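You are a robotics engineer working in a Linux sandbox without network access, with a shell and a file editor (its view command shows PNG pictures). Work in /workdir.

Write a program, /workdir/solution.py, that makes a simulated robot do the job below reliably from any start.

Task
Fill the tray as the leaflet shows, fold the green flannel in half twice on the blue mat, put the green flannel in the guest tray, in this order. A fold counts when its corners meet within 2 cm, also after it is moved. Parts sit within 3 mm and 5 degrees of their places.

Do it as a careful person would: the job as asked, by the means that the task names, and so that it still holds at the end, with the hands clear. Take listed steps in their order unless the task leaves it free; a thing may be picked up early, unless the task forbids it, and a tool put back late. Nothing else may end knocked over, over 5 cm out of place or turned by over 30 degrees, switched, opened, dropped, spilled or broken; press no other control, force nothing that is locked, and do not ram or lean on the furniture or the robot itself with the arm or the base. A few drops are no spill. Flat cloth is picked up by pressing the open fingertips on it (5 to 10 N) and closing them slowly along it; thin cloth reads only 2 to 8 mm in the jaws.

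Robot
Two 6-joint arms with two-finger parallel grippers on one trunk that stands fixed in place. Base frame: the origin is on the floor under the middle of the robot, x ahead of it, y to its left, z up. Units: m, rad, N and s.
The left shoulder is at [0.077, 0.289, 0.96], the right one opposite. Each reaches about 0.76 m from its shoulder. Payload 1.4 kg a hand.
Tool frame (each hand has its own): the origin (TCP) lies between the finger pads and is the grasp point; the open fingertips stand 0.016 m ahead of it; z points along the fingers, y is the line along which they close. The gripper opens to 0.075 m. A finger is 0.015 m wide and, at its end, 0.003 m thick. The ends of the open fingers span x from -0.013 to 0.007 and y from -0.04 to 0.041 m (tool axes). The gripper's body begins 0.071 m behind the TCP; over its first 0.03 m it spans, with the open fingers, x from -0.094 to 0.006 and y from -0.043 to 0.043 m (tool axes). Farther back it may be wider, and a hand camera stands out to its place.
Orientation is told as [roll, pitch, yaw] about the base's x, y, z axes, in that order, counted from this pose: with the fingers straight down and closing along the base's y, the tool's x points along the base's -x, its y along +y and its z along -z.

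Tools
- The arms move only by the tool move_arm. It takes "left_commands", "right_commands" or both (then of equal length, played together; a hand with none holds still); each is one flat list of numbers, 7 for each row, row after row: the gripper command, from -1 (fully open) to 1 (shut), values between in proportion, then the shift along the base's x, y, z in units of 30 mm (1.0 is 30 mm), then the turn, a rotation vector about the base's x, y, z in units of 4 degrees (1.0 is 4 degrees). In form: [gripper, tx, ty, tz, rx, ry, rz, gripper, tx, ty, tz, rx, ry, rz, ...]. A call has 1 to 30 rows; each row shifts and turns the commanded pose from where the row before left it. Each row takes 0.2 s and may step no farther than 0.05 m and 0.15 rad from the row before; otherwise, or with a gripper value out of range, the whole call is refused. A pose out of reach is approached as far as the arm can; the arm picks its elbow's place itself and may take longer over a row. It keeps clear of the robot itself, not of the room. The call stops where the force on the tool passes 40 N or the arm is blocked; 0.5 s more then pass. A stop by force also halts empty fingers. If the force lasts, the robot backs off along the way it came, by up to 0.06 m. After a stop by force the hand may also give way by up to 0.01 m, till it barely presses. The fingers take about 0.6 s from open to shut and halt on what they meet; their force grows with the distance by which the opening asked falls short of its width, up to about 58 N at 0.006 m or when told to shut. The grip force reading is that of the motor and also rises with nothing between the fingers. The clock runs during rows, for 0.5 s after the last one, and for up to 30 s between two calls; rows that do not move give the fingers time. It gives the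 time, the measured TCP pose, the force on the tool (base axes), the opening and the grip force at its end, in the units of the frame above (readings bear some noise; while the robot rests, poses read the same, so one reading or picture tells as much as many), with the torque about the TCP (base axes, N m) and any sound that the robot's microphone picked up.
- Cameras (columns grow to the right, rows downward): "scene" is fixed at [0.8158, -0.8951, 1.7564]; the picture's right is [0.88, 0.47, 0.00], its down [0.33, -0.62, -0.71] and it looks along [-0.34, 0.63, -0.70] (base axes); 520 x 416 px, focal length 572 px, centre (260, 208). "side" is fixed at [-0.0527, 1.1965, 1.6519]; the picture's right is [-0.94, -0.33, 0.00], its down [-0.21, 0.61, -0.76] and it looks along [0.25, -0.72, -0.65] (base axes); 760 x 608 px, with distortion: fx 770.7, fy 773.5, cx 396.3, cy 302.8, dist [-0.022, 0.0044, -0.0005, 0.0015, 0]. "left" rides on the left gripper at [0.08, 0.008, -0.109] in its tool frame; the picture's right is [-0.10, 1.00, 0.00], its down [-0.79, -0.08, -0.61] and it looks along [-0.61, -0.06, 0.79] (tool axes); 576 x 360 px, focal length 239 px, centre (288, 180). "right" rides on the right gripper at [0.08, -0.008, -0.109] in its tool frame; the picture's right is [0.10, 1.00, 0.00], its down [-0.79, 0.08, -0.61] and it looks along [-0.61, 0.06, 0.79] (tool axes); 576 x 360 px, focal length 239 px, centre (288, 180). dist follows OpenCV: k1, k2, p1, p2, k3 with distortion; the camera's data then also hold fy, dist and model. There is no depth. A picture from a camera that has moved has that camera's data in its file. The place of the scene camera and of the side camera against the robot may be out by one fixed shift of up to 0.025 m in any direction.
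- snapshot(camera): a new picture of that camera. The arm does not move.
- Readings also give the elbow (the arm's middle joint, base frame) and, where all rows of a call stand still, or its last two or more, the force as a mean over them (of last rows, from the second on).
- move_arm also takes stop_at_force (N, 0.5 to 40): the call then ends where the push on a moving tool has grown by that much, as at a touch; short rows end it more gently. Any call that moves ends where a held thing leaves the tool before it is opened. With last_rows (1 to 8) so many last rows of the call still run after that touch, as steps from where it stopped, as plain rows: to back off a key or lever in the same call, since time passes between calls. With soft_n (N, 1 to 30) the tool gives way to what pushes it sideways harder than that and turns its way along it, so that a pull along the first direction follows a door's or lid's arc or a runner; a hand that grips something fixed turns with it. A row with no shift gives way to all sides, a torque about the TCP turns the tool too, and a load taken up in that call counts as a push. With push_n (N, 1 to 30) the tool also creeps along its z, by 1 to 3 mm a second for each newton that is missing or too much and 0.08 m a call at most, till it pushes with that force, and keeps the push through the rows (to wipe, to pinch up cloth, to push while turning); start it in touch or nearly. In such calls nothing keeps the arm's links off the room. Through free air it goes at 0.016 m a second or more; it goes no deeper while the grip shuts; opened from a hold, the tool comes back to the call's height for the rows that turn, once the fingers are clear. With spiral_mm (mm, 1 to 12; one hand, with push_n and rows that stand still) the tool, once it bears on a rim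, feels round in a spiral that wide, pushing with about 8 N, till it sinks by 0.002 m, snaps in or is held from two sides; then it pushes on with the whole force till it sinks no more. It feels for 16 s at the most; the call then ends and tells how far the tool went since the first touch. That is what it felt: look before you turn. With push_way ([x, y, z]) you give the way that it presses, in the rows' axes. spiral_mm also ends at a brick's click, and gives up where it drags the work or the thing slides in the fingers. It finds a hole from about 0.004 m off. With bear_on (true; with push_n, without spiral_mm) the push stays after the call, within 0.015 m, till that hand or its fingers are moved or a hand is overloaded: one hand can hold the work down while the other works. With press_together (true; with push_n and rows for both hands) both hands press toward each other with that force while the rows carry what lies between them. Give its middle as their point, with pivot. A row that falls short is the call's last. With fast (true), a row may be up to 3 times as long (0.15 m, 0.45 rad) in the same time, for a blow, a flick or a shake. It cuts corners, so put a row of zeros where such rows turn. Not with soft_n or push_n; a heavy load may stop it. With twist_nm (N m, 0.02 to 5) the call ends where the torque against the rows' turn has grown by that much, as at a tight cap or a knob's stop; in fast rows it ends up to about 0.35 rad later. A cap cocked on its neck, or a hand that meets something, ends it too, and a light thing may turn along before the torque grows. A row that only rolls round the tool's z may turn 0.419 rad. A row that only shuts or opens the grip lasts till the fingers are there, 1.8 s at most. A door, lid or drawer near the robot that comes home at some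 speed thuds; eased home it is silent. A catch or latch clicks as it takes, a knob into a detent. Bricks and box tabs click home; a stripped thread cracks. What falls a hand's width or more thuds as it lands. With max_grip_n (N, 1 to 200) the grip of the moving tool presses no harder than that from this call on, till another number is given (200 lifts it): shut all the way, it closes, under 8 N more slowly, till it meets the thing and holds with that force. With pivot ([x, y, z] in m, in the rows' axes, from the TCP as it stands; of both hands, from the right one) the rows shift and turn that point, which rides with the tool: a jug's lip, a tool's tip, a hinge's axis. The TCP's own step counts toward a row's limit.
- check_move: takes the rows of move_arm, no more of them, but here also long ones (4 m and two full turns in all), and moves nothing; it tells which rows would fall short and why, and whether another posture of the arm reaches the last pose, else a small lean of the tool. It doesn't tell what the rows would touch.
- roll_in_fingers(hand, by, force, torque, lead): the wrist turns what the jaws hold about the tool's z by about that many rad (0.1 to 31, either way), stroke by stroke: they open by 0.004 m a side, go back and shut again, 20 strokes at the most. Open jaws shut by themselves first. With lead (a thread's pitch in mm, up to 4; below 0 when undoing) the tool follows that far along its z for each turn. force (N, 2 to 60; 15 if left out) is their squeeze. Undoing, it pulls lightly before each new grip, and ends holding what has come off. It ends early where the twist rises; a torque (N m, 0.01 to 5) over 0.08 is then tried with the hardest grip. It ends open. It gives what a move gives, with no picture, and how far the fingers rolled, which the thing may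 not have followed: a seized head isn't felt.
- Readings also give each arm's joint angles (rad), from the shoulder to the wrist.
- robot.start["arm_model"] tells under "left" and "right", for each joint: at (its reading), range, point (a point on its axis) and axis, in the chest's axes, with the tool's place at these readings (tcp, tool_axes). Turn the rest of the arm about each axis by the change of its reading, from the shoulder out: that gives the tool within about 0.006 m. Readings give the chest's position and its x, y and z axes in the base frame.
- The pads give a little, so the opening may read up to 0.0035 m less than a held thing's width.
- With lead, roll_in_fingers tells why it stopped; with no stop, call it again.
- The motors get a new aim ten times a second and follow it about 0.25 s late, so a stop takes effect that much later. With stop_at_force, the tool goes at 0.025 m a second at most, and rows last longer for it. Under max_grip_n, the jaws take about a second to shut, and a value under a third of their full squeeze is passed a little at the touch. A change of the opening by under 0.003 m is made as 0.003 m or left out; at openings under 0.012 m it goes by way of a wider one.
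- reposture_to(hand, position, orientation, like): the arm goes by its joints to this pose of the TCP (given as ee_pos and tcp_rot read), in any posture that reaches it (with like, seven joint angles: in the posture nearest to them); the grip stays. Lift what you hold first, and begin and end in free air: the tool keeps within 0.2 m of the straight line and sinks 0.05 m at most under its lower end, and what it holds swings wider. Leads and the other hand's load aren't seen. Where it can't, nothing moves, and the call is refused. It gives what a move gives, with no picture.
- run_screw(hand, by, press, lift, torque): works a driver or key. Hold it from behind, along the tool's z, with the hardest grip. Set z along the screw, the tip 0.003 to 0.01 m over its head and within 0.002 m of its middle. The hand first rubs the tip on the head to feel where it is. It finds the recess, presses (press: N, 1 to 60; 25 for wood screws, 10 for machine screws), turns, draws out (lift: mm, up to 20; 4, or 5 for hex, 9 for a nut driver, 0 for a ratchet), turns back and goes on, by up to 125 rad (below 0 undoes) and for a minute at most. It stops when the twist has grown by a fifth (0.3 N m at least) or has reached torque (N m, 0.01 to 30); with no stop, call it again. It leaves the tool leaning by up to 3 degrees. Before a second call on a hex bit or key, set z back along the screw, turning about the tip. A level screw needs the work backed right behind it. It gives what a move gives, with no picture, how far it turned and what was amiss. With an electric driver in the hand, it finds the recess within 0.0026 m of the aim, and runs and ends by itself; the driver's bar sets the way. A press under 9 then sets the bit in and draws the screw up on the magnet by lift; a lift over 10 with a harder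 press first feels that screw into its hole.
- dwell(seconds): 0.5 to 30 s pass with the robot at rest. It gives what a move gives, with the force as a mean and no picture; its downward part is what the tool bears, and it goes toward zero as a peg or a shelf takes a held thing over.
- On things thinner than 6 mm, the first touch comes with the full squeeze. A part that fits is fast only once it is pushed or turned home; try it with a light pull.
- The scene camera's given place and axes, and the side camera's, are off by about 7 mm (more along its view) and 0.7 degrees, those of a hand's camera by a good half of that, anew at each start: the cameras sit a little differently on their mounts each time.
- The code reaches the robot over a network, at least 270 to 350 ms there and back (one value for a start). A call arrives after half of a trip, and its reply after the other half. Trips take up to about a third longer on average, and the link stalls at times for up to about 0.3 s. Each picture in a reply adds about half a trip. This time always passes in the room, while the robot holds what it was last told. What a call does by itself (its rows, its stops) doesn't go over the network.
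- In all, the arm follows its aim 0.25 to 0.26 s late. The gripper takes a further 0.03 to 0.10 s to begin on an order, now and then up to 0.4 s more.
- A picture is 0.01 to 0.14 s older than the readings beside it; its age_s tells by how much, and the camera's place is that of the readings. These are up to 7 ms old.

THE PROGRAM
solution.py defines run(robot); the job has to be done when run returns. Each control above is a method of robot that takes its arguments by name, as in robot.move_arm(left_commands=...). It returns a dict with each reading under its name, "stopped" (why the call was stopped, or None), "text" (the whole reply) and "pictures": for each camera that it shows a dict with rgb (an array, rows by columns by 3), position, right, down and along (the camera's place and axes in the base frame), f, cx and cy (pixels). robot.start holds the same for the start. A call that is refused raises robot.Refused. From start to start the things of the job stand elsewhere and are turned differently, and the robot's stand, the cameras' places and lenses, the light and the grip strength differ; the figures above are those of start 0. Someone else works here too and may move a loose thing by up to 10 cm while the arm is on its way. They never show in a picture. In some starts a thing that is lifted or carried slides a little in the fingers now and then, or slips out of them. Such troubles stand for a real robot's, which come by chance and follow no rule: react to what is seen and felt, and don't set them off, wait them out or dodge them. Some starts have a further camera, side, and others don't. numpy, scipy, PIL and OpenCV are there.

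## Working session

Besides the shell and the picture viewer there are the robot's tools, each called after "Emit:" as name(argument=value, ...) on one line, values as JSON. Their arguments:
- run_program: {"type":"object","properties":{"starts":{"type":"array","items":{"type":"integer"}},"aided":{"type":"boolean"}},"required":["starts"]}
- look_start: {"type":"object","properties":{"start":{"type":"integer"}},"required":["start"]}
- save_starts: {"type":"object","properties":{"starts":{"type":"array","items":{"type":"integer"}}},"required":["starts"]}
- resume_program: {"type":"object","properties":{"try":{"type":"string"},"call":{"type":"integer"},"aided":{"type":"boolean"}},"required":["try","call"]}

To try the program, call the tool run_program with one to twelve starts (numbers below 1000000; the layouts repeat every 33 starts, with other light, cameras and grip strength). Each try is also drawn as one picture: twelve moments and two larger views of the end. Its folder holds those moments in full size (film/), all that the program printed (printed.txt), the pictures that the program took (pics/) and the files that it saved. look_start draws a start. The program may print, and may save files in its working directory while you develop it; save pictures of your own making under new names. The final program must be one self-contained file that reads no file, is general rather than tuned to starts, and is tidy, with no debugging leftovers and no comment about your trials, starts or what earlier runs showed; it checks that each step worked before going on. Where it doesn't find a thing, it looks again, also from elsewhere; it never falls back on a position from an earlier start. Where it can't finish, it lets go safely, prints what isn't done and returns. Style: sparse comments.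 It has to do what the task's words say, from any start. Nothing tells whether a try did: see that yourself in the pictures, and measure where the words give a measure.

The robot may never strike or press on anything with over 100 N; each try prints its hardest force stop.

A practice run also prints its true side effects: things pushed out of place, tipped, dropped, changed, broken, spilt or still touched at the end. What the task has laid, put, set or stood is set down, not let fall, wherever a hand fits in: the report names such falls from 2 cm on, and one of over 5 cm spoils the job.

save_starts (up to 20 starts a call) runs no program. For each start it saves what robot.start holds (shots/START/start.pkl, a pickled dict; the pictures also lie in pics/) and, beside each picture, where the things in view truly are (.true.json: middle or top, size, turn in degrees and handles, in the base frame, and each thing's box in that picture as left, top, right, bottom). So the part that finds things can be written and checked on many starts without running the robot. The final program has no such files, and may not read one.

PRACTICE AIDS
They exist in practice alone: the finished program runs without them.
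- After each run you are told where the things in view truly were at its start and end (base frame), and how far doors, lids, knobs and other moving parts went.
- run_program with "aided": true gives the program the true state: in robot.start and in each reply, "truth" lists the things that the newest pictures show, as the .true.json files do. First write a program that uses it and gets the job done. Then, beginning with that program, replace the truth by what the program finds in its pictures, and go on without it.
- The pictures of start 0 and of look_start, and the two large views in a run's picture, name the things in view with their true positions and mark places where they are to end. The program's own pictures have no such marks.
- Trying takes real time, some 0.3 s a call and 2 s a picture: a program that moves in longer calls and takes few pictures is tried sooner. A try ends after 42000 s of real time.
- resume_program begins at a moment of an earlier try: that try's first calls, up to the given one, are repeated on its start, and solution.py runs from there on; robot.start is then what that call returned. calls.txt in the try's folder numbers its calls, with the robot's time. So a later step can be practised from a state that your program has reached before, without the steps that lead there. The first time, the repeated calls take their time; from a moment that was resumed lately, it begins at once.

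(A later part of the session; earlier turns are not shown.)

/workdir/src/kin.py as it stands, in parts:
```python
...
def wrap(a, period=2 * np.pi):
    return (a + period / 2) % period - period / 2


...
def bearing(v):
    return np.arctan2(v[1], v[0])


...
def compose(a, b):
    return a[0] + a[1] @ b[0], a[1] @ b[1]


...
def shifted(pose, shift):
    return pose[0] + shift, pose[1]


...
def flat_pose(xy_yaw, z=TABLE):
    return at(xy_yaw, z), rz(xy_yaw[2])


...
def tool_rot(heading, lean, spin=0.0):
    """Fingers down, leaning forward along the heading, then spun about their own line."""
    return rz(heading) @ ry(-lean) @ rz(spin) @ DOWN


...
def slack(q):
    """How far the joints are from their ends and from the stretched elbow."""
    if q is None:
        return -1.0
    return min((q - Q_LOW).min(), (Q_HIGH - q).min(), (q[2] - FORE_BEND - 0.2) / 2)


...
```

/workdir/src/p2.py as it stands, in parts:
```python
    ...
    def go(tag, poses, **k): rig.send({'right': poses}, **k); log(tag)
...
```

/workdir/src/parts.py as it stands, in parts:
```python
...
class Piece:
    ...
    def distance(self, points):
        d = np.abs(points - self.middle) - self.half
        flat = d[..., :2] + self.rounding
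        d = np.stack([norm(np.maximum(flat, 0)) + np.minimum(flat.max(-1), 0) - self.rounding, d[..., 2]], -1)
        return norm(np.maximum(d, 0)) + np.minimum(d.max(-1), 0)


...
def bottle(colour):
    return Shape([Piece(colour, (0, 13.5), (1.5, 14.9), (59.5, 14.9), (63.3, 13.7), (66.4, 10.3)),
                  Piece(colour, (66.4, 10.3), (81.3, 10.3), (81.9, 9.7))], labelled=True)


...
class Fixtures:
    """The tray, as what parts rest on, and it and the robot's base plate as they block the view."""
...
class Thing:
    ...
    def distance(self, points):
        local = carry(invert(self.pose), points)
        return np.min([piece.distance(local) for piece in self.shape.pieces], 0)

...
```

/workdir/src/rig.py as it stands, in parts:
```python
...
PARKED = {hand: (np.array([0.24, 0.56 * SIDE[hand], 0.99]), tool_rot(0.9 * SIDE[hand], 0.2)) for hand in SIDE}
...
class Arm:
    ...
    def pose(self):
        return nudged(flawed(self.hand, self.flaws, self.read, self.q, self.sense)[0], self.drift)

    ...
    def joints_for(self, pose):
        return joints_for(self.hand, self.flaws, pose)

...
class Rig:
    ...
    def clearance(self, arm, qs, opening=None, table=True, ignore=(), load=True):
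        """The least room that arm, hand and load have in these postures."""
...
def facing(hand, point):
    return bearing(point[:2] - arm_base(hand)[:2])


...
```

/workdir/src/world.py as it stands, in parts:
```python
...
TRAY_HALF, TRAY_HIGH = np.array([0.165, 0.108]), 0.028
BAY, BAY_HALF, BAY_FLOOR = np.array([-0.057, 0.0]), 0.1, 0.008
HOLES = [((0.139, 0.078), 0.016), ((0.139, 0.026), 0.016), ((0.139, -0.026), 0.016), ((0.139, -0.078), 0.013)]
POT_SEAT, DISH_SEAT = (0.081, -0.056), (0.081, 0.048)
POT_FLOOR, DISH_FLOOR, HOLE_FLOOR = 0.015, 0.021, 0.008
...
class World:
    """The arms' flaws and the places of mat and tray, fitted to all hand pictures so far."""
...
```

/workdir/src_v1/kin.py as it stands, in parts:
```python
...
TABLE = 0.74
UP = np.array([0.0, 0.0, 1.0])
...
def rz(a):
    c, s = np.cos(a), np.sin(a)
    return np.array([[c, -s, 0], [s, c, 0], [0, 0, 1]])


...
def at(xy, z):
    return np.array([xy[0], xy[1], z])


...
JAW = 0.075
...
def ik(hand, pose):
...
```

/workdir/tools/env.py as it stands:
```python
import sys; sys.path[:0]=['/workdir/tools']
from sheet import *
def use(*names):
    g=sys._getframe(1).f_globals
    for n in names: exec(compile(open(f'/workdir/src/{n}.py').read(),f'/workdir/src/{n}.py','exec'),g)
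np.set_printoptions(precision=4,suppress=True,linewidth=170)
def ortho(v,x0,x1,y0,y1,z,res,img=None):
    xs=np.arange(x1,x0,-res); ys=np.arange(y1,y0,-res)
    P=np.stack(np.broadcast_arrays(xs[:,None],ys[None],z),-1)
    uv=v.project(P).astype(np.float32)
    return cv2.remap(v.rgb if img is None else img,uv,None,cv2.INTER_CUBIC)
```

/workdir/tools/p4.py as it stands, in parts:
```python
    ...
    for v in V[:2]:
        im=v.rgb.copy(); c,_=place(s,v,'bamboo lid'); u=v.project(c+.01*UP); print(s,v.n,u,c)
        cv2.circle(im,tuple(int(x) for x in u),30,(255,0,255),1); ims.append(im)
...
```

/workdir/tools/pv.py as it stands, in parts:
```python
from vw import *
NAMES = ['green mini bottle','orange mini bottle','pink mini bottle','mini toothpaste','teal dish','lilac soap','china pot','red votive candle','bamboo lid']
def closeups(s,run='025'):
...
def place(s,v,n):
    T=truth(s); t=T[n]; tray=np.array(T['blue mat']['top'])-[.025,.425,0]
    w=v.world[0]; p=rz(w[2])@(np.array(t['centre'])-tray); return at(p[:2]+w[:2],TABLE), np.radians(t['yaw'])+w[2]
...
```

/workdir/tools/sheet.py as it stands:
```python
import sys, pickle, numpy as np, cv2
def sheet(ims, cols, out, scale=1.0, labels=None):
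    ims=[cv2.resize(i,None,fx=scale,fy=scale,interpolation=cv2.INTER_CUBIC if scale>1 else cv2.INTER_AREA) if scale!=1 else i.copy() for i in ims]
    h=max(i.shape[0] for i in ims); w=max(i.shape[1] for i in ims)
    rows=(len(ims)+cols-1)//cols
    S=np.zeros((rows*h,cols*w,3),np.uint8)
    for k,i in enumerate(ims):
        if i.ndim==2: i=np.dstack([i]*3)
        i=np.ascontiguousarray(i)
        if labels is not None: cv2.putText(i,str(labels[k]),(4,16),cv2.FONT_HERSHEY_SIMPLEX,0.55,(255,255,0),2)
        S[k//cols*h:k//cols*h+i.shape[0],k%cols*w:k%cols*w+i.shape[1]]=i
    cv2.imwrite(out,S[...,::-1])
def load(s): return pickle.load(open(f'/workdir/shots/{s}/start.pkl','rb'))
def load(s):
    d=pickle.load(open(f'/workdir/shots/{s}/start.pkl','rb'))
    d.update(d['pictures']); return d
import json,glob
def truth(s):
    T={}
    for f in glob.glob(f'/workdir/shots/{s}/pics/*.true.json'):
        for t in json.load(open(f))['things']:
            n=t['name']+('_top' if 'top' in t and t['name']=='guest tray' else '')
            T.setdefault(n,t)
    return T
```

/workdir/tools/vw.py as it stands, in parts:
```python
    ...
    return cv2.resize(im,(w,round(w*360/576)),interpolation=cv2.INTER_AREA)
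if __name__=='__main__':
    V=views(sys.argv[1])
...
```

```bash
cd /workdir && cat > src/plan.py <<'EOF'


# ---------------------------------------------------------------- choosing grips

PAD = 0.008


class Grip:
    """A way to hold a part: the pads' point on it (mm), the hand's heading, the width, and how far to open to let go."""

    def __init__(self, point, heading, width, play=10, cost=0.0, seats=True):
        self.point, self.heading, self.width, self.play = np.array(point) / 1000, heading, width / 1000, play / 1000
        self.cost, self.seats = cost, seats
        self.wide = min(self.width + 0.018, JAW)

    def hold(self, lean):
        """The tool's pose in the part's frame."""
        R = tool_rot(self.heading, lean)
        return self.point - PAD * R[:, 2], R


class Part(Thing):
    """A thing with its place on its host: the point in the host's frame, and how deep it is sunk there."""

    def __init__(self, name, shape, grips, squeeze, host, place, sunk):
        super().__init__(name, shape)
        self.grips, self.squeeze, self.host, self.place, self.sunk = grips, squeeze, host, np.array(place), sunk
        self.seated = False

    @property
    def seat(self):
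        return compose(self.host.pose, (self.place, rz(np.pi / 2 * isinstance(self.host, Fixtures))))

    def copies(self, pose):
        """The poses that look the same."""
        count = 24 if self.shape.is_round else 2
        return [(pose[0], pose[1] @ rz(2 * np.pi * k / count)) for k in range(count)]


def kit(tray):
    """The parts in the leaflet's order."""
    square = np.pi / 2
    by_body = [Grip((0, 0, 49), 0, 29.8), Grip((0, 0, 76), 0, 20.6, cost=0.3)]
    parts = [Part(f'{colour} bottle', bottle(colour), by_body, 25, tray, at(hole, HOLE_FLOOR), TRAY_HIGH - HOLE_FLOOR)
             for colour, (hole, _) in zip(('green', 'orange', 'pink'), HOLES)]
    grips = [Grip((0, 0, 56), square, 26.5), Grip((0, 0, 52), 0, 16), Grip((0, 0, 15), square, 22.6, cost=0.1, seats=False)]
    tube = Part('toothpaste', TUBE, grips, 20, tray, at(HOLES[3][0], HOLE_FLOOR), TRAY_HIGH - HOLE_FLOOR)
    pot = Part('pot', POT, [Grip((0, 0, 34), 0, 48)], 25, tray, at(POT_SEAT, POT_FLOOR), TRAY_HIGH - POT_FLOOR)
    grips = [Grip((0, 0, 18), 0, 54, 7), Grip((37.5, 0, 16), square, 3, 11, 0.2), Grip((-37.5, 0, 16), square, 3, 11, 0.2),
             Grip((0, 25.5, 16), 0, 3, 11, 0.2), Grip((0, -25.5, 16), 0, 3, 11, 0.2)]
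    dish = Part('dish', DISH, grips, 25, tray, at(DISH_SEAT, DISH_FLOOR), TRAY_HIGH - DISH_FLOOR)
    candle = Part('candle', CANDLE, [Grip((0, 0, 27), 0, 37.6)], 15, pot, (0, 0, 0.004), 0.041)
    soap = Part('soap', SOAP, [Grip((0, 0, 18), square, 58, 3), Grip((0, 0, 18), 0, 36, 3, 0.1)], 15, dish, (0, 0, 0.003), 0.0145)
    lid = Part('lid', LID, [Grip((0, 0, 24), 0, 15.2)], 20, pot, (0, 0, 0.0389), 0.0059)
    return parts + [tube, pot, dish, candle, soap, lid]


class Move:
    """One lift: which arm holds the part how, the copies of its pose at both ends, and how well that suits."""

    def __init__(self, arm, grip, lean, start, goal, merit):
        self.arm, self.grip, self.lean, self.start, self.goal, self.merit = arm, grip, lean, start, goal, merit
        self.hold = grip.hold(lean)
        self.seats = False


class Planner:
    LEANS = np.arange(-0.6, 1.15, 0.1)

    def __init__(self, rig, part):
        self.rig, self.part = rig, part
        self.ways = list(itertools.product(rig.arms.values(), part.grips, self.LEANS))
        self.known = {}

    def ease(self, arm, tool, opening):
        """From 0 to 1: how freely the hand can come straight down to this pose."""
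        if slack(ik(arm.hand, tool)) < -0.15:
            return 0.0
        qs = [arm.joints_for(shifted(tool, z * UP)) for z in (0, 0.007, 0.03, 0.06)]
        loose = min(min(map(slack, qs[:3])) - 0.04, slack(qs[3]) - 0.01) / 0.1
        if loose <= 0:
            return 0.0
        ignore = self.part, self.part.host
        if self.rig.clearance(arm, qs[:1], opening, ignore=ignore, load=False) < 0.002:
            return 0.0
        room = (self.rig.clearance(arm, qs[1:], opening, ignore=ignore, load=False) - 0.002) / 0.009
        return max(0.0, min(loose, room, 1.0))

    def best_copy(self, way, pose, taking):
        key = way, pose[0].tobytes(), pose[1].tobytes(), taking
        if key not in self.known:
            arm, grip, lean = way
            hold, best = grip.hold(lean), (0.0, None)

            def twist(copy_):
                tool = compose(copy_, hold)
                return abs(wrap(bearing(tool[1][:, 1]) - np.pi / 2 - facing(arm.hand, tool[0])))

            for copy_ in sorted(self.part.copies(pose), key=twist):
                most = 1 - 0.1 * twist(copy_)
                if most > best[0] and twist(copy_) < 2.2:
                    ease = most * self.ease(arm, compose(copy_, hold), grip.wide if taking else grip.width + grip.play)
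                    best = max(best, (ease, copy_), key=lambda pair: pair[0])
            self.known[key] = best
        return self.known[key]

    def move(self, start, goal, seating, least=0.0):
        """The best single lift between two poses, if it is better than that."""
        def most(way):
            return 1 - way[1].cost - 0.3 * abs(way[2] - 0.3)

        best = None
        for way in sorted(self.ways, key=most, reverse=True):
            if most(way) <= least or seating and not way[1].seats:
                continue
            ease, first = self.best_copy(way, start, True)
            if ease * most(way) > least:
                other, last = self.best_copy(way, goal, False)
                if min(ease, other) * most(way) > least:
                    least = min(ease, other) * most(way)
                    best = Move(*way, first, last, least)
        return best

    def stops(self):
        """Poses in the tray's bay where the part can be set down to be taken anew."""
        tray = flat_pose(self.rig.world.tray)
        yaws = (0.0,) if self.part.shape.is_round else np.arange(8) * np.pi / 8
        for offset, yaw in itertools.product(((0.02, 0), (0.045, 0.04), (0.045, -0.04), (-0.03, 0)), yaws):
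            stop = compose(tray, (at(BAY + offset, BAY_FLOOR), rz(yaw)))
            if all(thing.distance(stop[0]) > self.part.shape.radius + 0.02 for thing in self.rig.things if thing is not self.part):
                yield stop

    def first_move(self, wary=True):
        """The lift that takes the part to its seat, or else to a stop on the way."""
        start, seat = self.part.pose, self.part.seat
        best = self.move(start, seat, True)
        if best:
            best.seats = True
            if best.merit > 0.35 or not wary:
                return best
        least = 1.6 * best.merit if best else 0.0
        for stop in self.stops():
            there = self.move(start, stop, False, least)
            onward = there and self.move(stop, seat, True, least)
            if onward:
                best, least = there, min(there.merit, onward.merit) + 0.02
        return best
EOF
cd tools && cat > g1.py <<'EOF'
from env import *
use("kin","cam","world","rig","parts","plan")
import time
TN=dict(zip(['green bottle','orange bottle','pink bottle','toothpaste','dish','soap','pot','candle','lid'],['green mini bottle','orange mini bottle','pink mini bottle','mini toothpaste','teal dish','lilac soap','china pot','red votive candle','bamboo lid']))
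def fake_rig(s):
    d=load(s); T=truth(s)
    class Robot:
        start=d
        class Refused(Exception): pass
    rig=Rig(Robot())
    rig.world=World(np.r_[np.array(T['blue mat']['top'][:2])-[.025,.425],0],np.r_[T['blue mat']['top'][:2],0])
    for h,a in rig.arms.items(): a.aim=a.read=PARKED[h]; a.q=ik(h,PARKED[h]); a.unsure=False
    return rig,T
if __name__=='__main__':
  for s in map(int,sys.argv[1:]):
    rig,T=fake_rig(s); tray=Fixtures(rig.world); parts=kit(tray); t=time.time(); out=[]
    if any(TN[p.name] not in T for p in parts): print(s,'missing',[p.name for p in parts if TN[p.name] not in T]); continue
    for p in parts: p.put((at(T[TN[p.name]]['centre'],TABLE),rz(np.radians(T[TN[p.name]]['yaw']))))
    rig.things=parts
    for p in parts:
        o=p.name[:3]+':'
        for k in range(3):
            m=Planner(rig,p).first_move(k==0)
            if m is None: o+='NONE!!!(%.2f,%.2f)'%tuple(p.pose[0][:2]); p.put(p.seat); break
            o+='%s%d/%.1f=%d'%(m.arm.hand[0],p.grips.index(m.grip),m.lean,m.merit*100)+('!' if m.merit<.25 else '')+('' if m.seats else '>'); p.put(m.goal)
            if m.seats: break
        out.append(o)
    print(s,rig.world.tray[:2].round(2),'%.0fs'%(time.time()-t),' '.join(out),flush=True)
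EOF
(python3 g1.py $(seq 0 2 32) > /tmp/a.txt 2>&1 &) ; timeout 560 python3 g1.py $(seq 1 2 32) > /tmp/b.txt 2>&1; sleep 10; sort -n /tmp/a.txt /tmp/b.txt
```

```text
0 [0.45 0.  ] 34s gre:r0/0.8=84 ora:r0/0.7=85 pin:r0/0.6=88 too:r0/0.7=84 pot:r0/0.3=95 dis:NONE!!!(0.33,-0.17) can:r0/0.3=95 soa:r0/0.6=84 lid:r0/0.4=96
1 [ 0.5 -0.1] 25s gre:r0/0.8=84 ora:r0/0.7=84 pin:r0/0.6=88 too:r0/0.7=85 pot:r0/0.4=96 dis:NONE!!!(0.37,-0.29) can:r0/0.7=87 soa:r0/0.5=89 lid:r0/0.4=96
2 [ 0.4  -0.05] 37s gre:r0/0.5=93 ora:r0/0.4=91 pin:r0/0.3=95 too:r0/0.3=92 pot:r0/0.3=95 dis:NONE!!!(0.29,-0.23) can:r0/0.5=93 soa:r1/0.3=62 lid:r0/0.3=99
3 [0.45 0.  ] 34s gre:r0/0.8=84 ora:r0/0.7=85 pin:r0/0.6=88 too:r0/0.5=90 pot:r0/0.3=95 dis:NONE!!!(0.28,-0.18) can:r0/0.3=95 soa:r0/0.6=85 lid:r0/0.4=90
4 [ 0.45 -0.1 ] 31s gre:r0/0.6=90 ora:r0/0.6=87 pin:r0/0.4=93 too:r1/0.6=86>r0/0.4=86 pot:r0/0.3=97 dis:NONE!!!(0.40,-0.27) can:r0/0.3=97 soa:r0/0.3=90 lid:r0/0.3=98
5 [0.5  0.05] 28s gre:l0/0.8=84 ora:r0/1.0=56 pin:r0/0.8=84 too:r0/0.8=77 pot:r0/0.6=89 dis:NONE!!!(0.38,-0.12) can:r0/0.6=90 soa:l0/0.7=80 lid:r0/0.6=90
6 [ 0.45 -0.05] 32s gre:r0/0.7=86 ora:r0/0.6=88 pin:r0/0.6=87 too:r0/0.4=93 pot:r0/0.3=96 dis:NONE!!!(0.32,-0.23) can:r0/0.3=96 soa:r0/0.5=88 lid:r0/0.3=98
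7 [0.45 0.  ] 34s gre:r0/0.8=82 ora:r0/0.7=85 pin:r0/0.6=88 too:r0/0.6=82 pot:r0/0.3=95 dis:NONE!!!(0.32,-0.20) can:r0/0.3=93 soa:l0/0.6=86 lid:r0/0.4=95
8 [0.45 0.05] 31s gre:l0/0.8=84 ora:r0/0.8=81 pin:r0/0.7=85 too:r0/0.6=85 pot:r0/0.4=94 dis:NONE!!!(0.34,-0.16) can:r0/0.4=94 soa:l1/0.3=79 lid:r0/0.4=96
9 [0.4 0. ] 34s gre:r0/0.6=89 ora:r0/0.5=92 pin:NONE!!!(0.69,-0.29) too:r0/0.3=95 pot:r0/0.3=94 dis:NONE!!!(0.60,-0.24) can:r0/0.3=94 soa:r0/0.4=88 lid:r0/0.3=98
10 [0.4 0. ] 34s gre:r0/0.6=89 ora:r0/0.5=92 pin:r0/0.4=90 too:r0/0.3=94 pot:r0/0.3=94 dis:NONE!!!(0.25,-0.17) can:r0/0.3=94 soa:l0/0.4=91 lid:l0/0.6=88
11 [0.36 0.05] 36s gre:r0/0.6=89 ora:r0/0.5=93 pin:r0/0.4=93 too:r0/0.3=91 pot:r0/0.3=93 dis:NONE!!!(0.31,-0.15) can:r0/0.3=93 soa:r0/0.4=89 lid:r0/-0.0=80
12 [ 0.45 -0.1 ] 28s gre:r0/0.6=90 ora:r0/0.6=87 pin:r0/0.4=93 too:r0/0.5=91 pot:r0/0.3=97 dis:NONE!!!(0.34,-0.30) can:r0/0.3=97 soa:r0/0.3=93 lid:r0/0.3=99
13 [ 0.5 -0.1] 28s gre:r0/0.8=84 ora:r0/0.7=84 pin:r0/0.6=88 too:r1/0.5=87>r0/0.6=83 pot:r0/0.4=95 dis:NONE!!!(0.40,-0.28) can:r0/0.4=96 soa:r1/0.5=80>r0/0.5=83 lid:r0/0.4=95
14 [0.4 0. ] 34s gre:r0/0.6=89 ora:r0/0.5=92 pin:r0/0.4=91 too:r0/0.3=85 pot:r0/0.3=94 dis:NONE!!!(0.26,-0.17) can:r0/0.3=94 soa:r0/0.4=90 lid:r0/0.3=93
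15 [0.36 0.1 ] 37s gre:l0/0.4=96 ora:r0/0.6=90 pin:l0/-0.3=68 too:r0/0.4=90 pot:l0/0.4=95 dis:NONE!!!(0.32,-0.08) can:l0/0.5=93 soa:r1/-0.5=44>l0/0.3=88 lid:l0/-0.0=74
16 [ 0.45 -0.05] 32s gre:r0/0.7=87 ora:r0/0.6=88 pin:r0/0.5=90 too:r0/0.5=90 pot:r0/0.3=96 dis:NONE!!!(0.33,-0.25) can:r0/0.3=96 soa:r0/0.5=88 lid:r0/0.3=94
17 [0.45 0.05] 32s gre:r0/0.9=79 ora:r0/0.8=84 pin:r0/0.7=85 too:r0/0.6=86 pot:r0/0.4=94 dis:NONE!!!(0.34,-0.16) can:r0/0.5=93 soa:l0/0.5=90 lid:r0/0.4=95
18 [ 0.4 -0.1] 33s gre:r0/0.4=96 ora:r0/0.3=95 pin:r0/0.3=96 too:r1/0.3=86 pot:r0/0.3=96 dis:NONE!!!(0.26,-0.27) can:r0/0.4=96 soa:r0/0.3=94 lid:r0/0.3=99
19 [ 0.45 -0.1 ] 30s gre:r0/0.6=90 ora:r0/0.5=90 pin:r0/0.4=93 too:r0/0.4=94 pot:r0/0.4=96 dis:NONE!!!(0.31,-0.28) can:r0/0.3=91 soa:r0/0.3=95 lid:r0/0.3=99
20 [0.36 0.05] 39s gre:r0/0.6=90 ora:r0/0.5=93 pin:r0/0.4=93 too:r1/0.3=89 pot:r0/0.3=93 dis:NONE!!!(0.22,-0.17) can:r0/0.3=93 soa:l0/0.3=93 lid:l0/0.6=89
21 [0.45 0.05] 34s gre:l0/0.5=93 ora:r0/0.8=84 pin:r0/0.7=85 too:r0/0.6=86 pot:r0/0.4=94 dis:NONE!!!(0.33,-0.13) can:r0/0.4=94 soa:r0/0.8=77 lid:r0/0.4=96
22 [0.4 0. ] 39s gre:r0/0.6=89 ora:r0/0.5=92 pin:r0/0.4=91 too:r0/0.3=95 pot:r0/0.3=94 dis:NONE!!!(0.28,-0.20) can:r0/0.3=94 soa:r0/0.4=90 lid:l0/0.6=90
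23 [ 0.45 -0.05] 33s gre:r0/0.7=83 ora:r0/0.6=88 pin:r0/0.5=90 too:r0/0.4=84 pot:r0/0.3=96 dis:NONE!!!(0.42,-0.33) can:r0/0.3=96 soa:l0/0.6=85 lid:r0/0.3=98
24 [ 0.5  -0.05] 32s gre:l0/1.1=75 ora:r0/0.8=84 pin:r0/0.7=84 too:r0/0.6=88 pot:r0/0.4=96 dis:NONE!!!(0.35,-0.21) can:r0/0.4=96 soa:r0/0.6=86 lid:r0/0.5=93
25 [ 0.45 -0.05] 40s gre:r0/0.7=87 ora:r0/0.6=88 pin:r0/0.5=90 too:r1/0.4=91>r0/0.4=87 pot:r0/0.3=96 dis:NONE!!!(0.32,-0.26) can:r0/0.3=96 soa:r0/0.4=81 lid:r0/0.3=98
26 [ 0.4  -0.05] 42s gre:l0/0.9=78 ora:r0/0.4=91 pin:r0/0.5=90 too:r0/0.3=95 pot:r0/0.3=95 dis:NONE!!!(0.27,-0.26) can:r0/0.3=95 soa:r0/0.3=88 lid:r0/0.3=99
27 [0.4 0.1] 39s gre:l0/0.3=99 ora:r0/0.8=84 pin:r0/0.6=87 too:l0/0.6=86 pot:l0/0.5=93 dis:NONE!!!(0.27,-0.08) can:r0/0.4=92 soa:l0/0.3=95 lid:l0/0.3=99
28 [ 0.5  -0.05] 32s gre:r0/0.9=81 ora:r0/0.8=82 pin:r0/0.7=84 too:r0/0.6=88 pot:r0/0.4=96 dis:NONE!!!(0.36,-0.23) can:r0/0.5=92 soa:r0/0.6=82 lid:r0/0.5=92
29 [0.45 0.  ] 39s gre:r0/0.8=84 ora:r0/0.7=85 pin:r0/0.6=88 too:r0/0.7=81 pot:r0/0.3=95 dis:NONE!!!(0.34,-0.17) can:r0/0.4=94 soa:r0/0.6=85 lid:r0/0.4=89
30 [ 0.5  -0.05] 33s gre:l0/0.9=81 ora:r0/0.8=84 pin:r0/0.7=84 too:r0/0.6=82 pot:r0/0.4=96 dis:NONE!!!(0.55,-0.29) can:r0/0.4=95 soa:r0/0.6=86 lid:r0/0.5=93
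31 [0.45 0.1 ] 38s gre:l0/1.0=46 ora:l0/0.6=88 pin:r0/0.8=84 too:l1/0.9=32>l0/0.6=81 pot:l0/0.5=93 dis:NONE!!!(0.34,-0.07) can:r0/0.5=93 soa:l1/0.7=36 lid:l0/0.4=96
```

```bash
cd /workdir/tools && python3 - <<'EOF'
from sheet import *
T=truth(9); print(list(T))
NAMES = ['green mini bottle','orange mini bottle','pink mini bottle','mini toothpaste','teal dish','lilac soap','china pot','red votive candle','bamboo lid']
for s in range(33):
    T=truth(s); tray=np.array(T['blue mat']['top'][:2])-[.025,.425]
    L=[t for n,t in T.items() if 'leaf' in n]
    far=max(NAMES,key=lambda n:T[n]['centre'][0])
    print(s,[( (np.array(t.get('centre',t.get('top'))[:2])-tray).round(3).tolist(),t.get('size'),t.get('yaw')) for t in L],(np.array(T[far]['centre'][:2])-tray).round(3))
EOF
```

```text
['green mini bottle', 'orange mini bottle', 'pink mini bottle', 'mini toothpaste', 'teal dish', 'lilac soap', 'china pot', 'red votive candle', 'bamboo lid', 'green flannel', 'blue mat', 'guest tray_top', 'guest tray']
0 [] [ 0.213 -0.148]
1 [] [ 0.201 -0.275]
2 [] [ 0.205 -0.081]
3 [] [ 0.188 -0.179]
4 [] [ 0.212 -0.244]
5 [] [ 0.177 -0.165]
6 [] [ 0.221 -0.257]
7 [] [ 0.212 -0.256]
8 [] [ 0.132 -0.218]
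9 [] [ 0.281 -0.29 ]
10 [] [ 0.197 -0.314]
11 [] [ 0.212 -0.272]
12 [] [ 0.207 -0.134]
13 [] [ 0.145 -0.219]
14 [([0.319, 0.009], [0.42, 0.193, 0.265], -83.0)] [ 0.227 -0.248]
15 [] [ 0.168 -0.259]
16 [] [ 0.21  -0.148]
17 [] [ 0.172 -0.154]
18 [] [ 0.214 -0.273]
19 [] [ 0.16  -0.245]
20 [] [ 0.205 -0.104]
21 [] [ 0.236 -0.269]
22 [] [ 0.194 -0.148]
23 [] [ 0.191 -0.284]
24 [] [ 0.219 -0.187]
25 [] [ 0.168 -0.177]
26 [] [ 0.213 -0.117]
27 [] [ 0.21  -0.147]
28 [] [ 0.207 -0.273]
29 [] [ 0.205 -0.065]
30 [] [ 0.162 -0.258]
31 [] [ 0.221 -0.03 ]
32 [] [ 0.207 -0.209]
```

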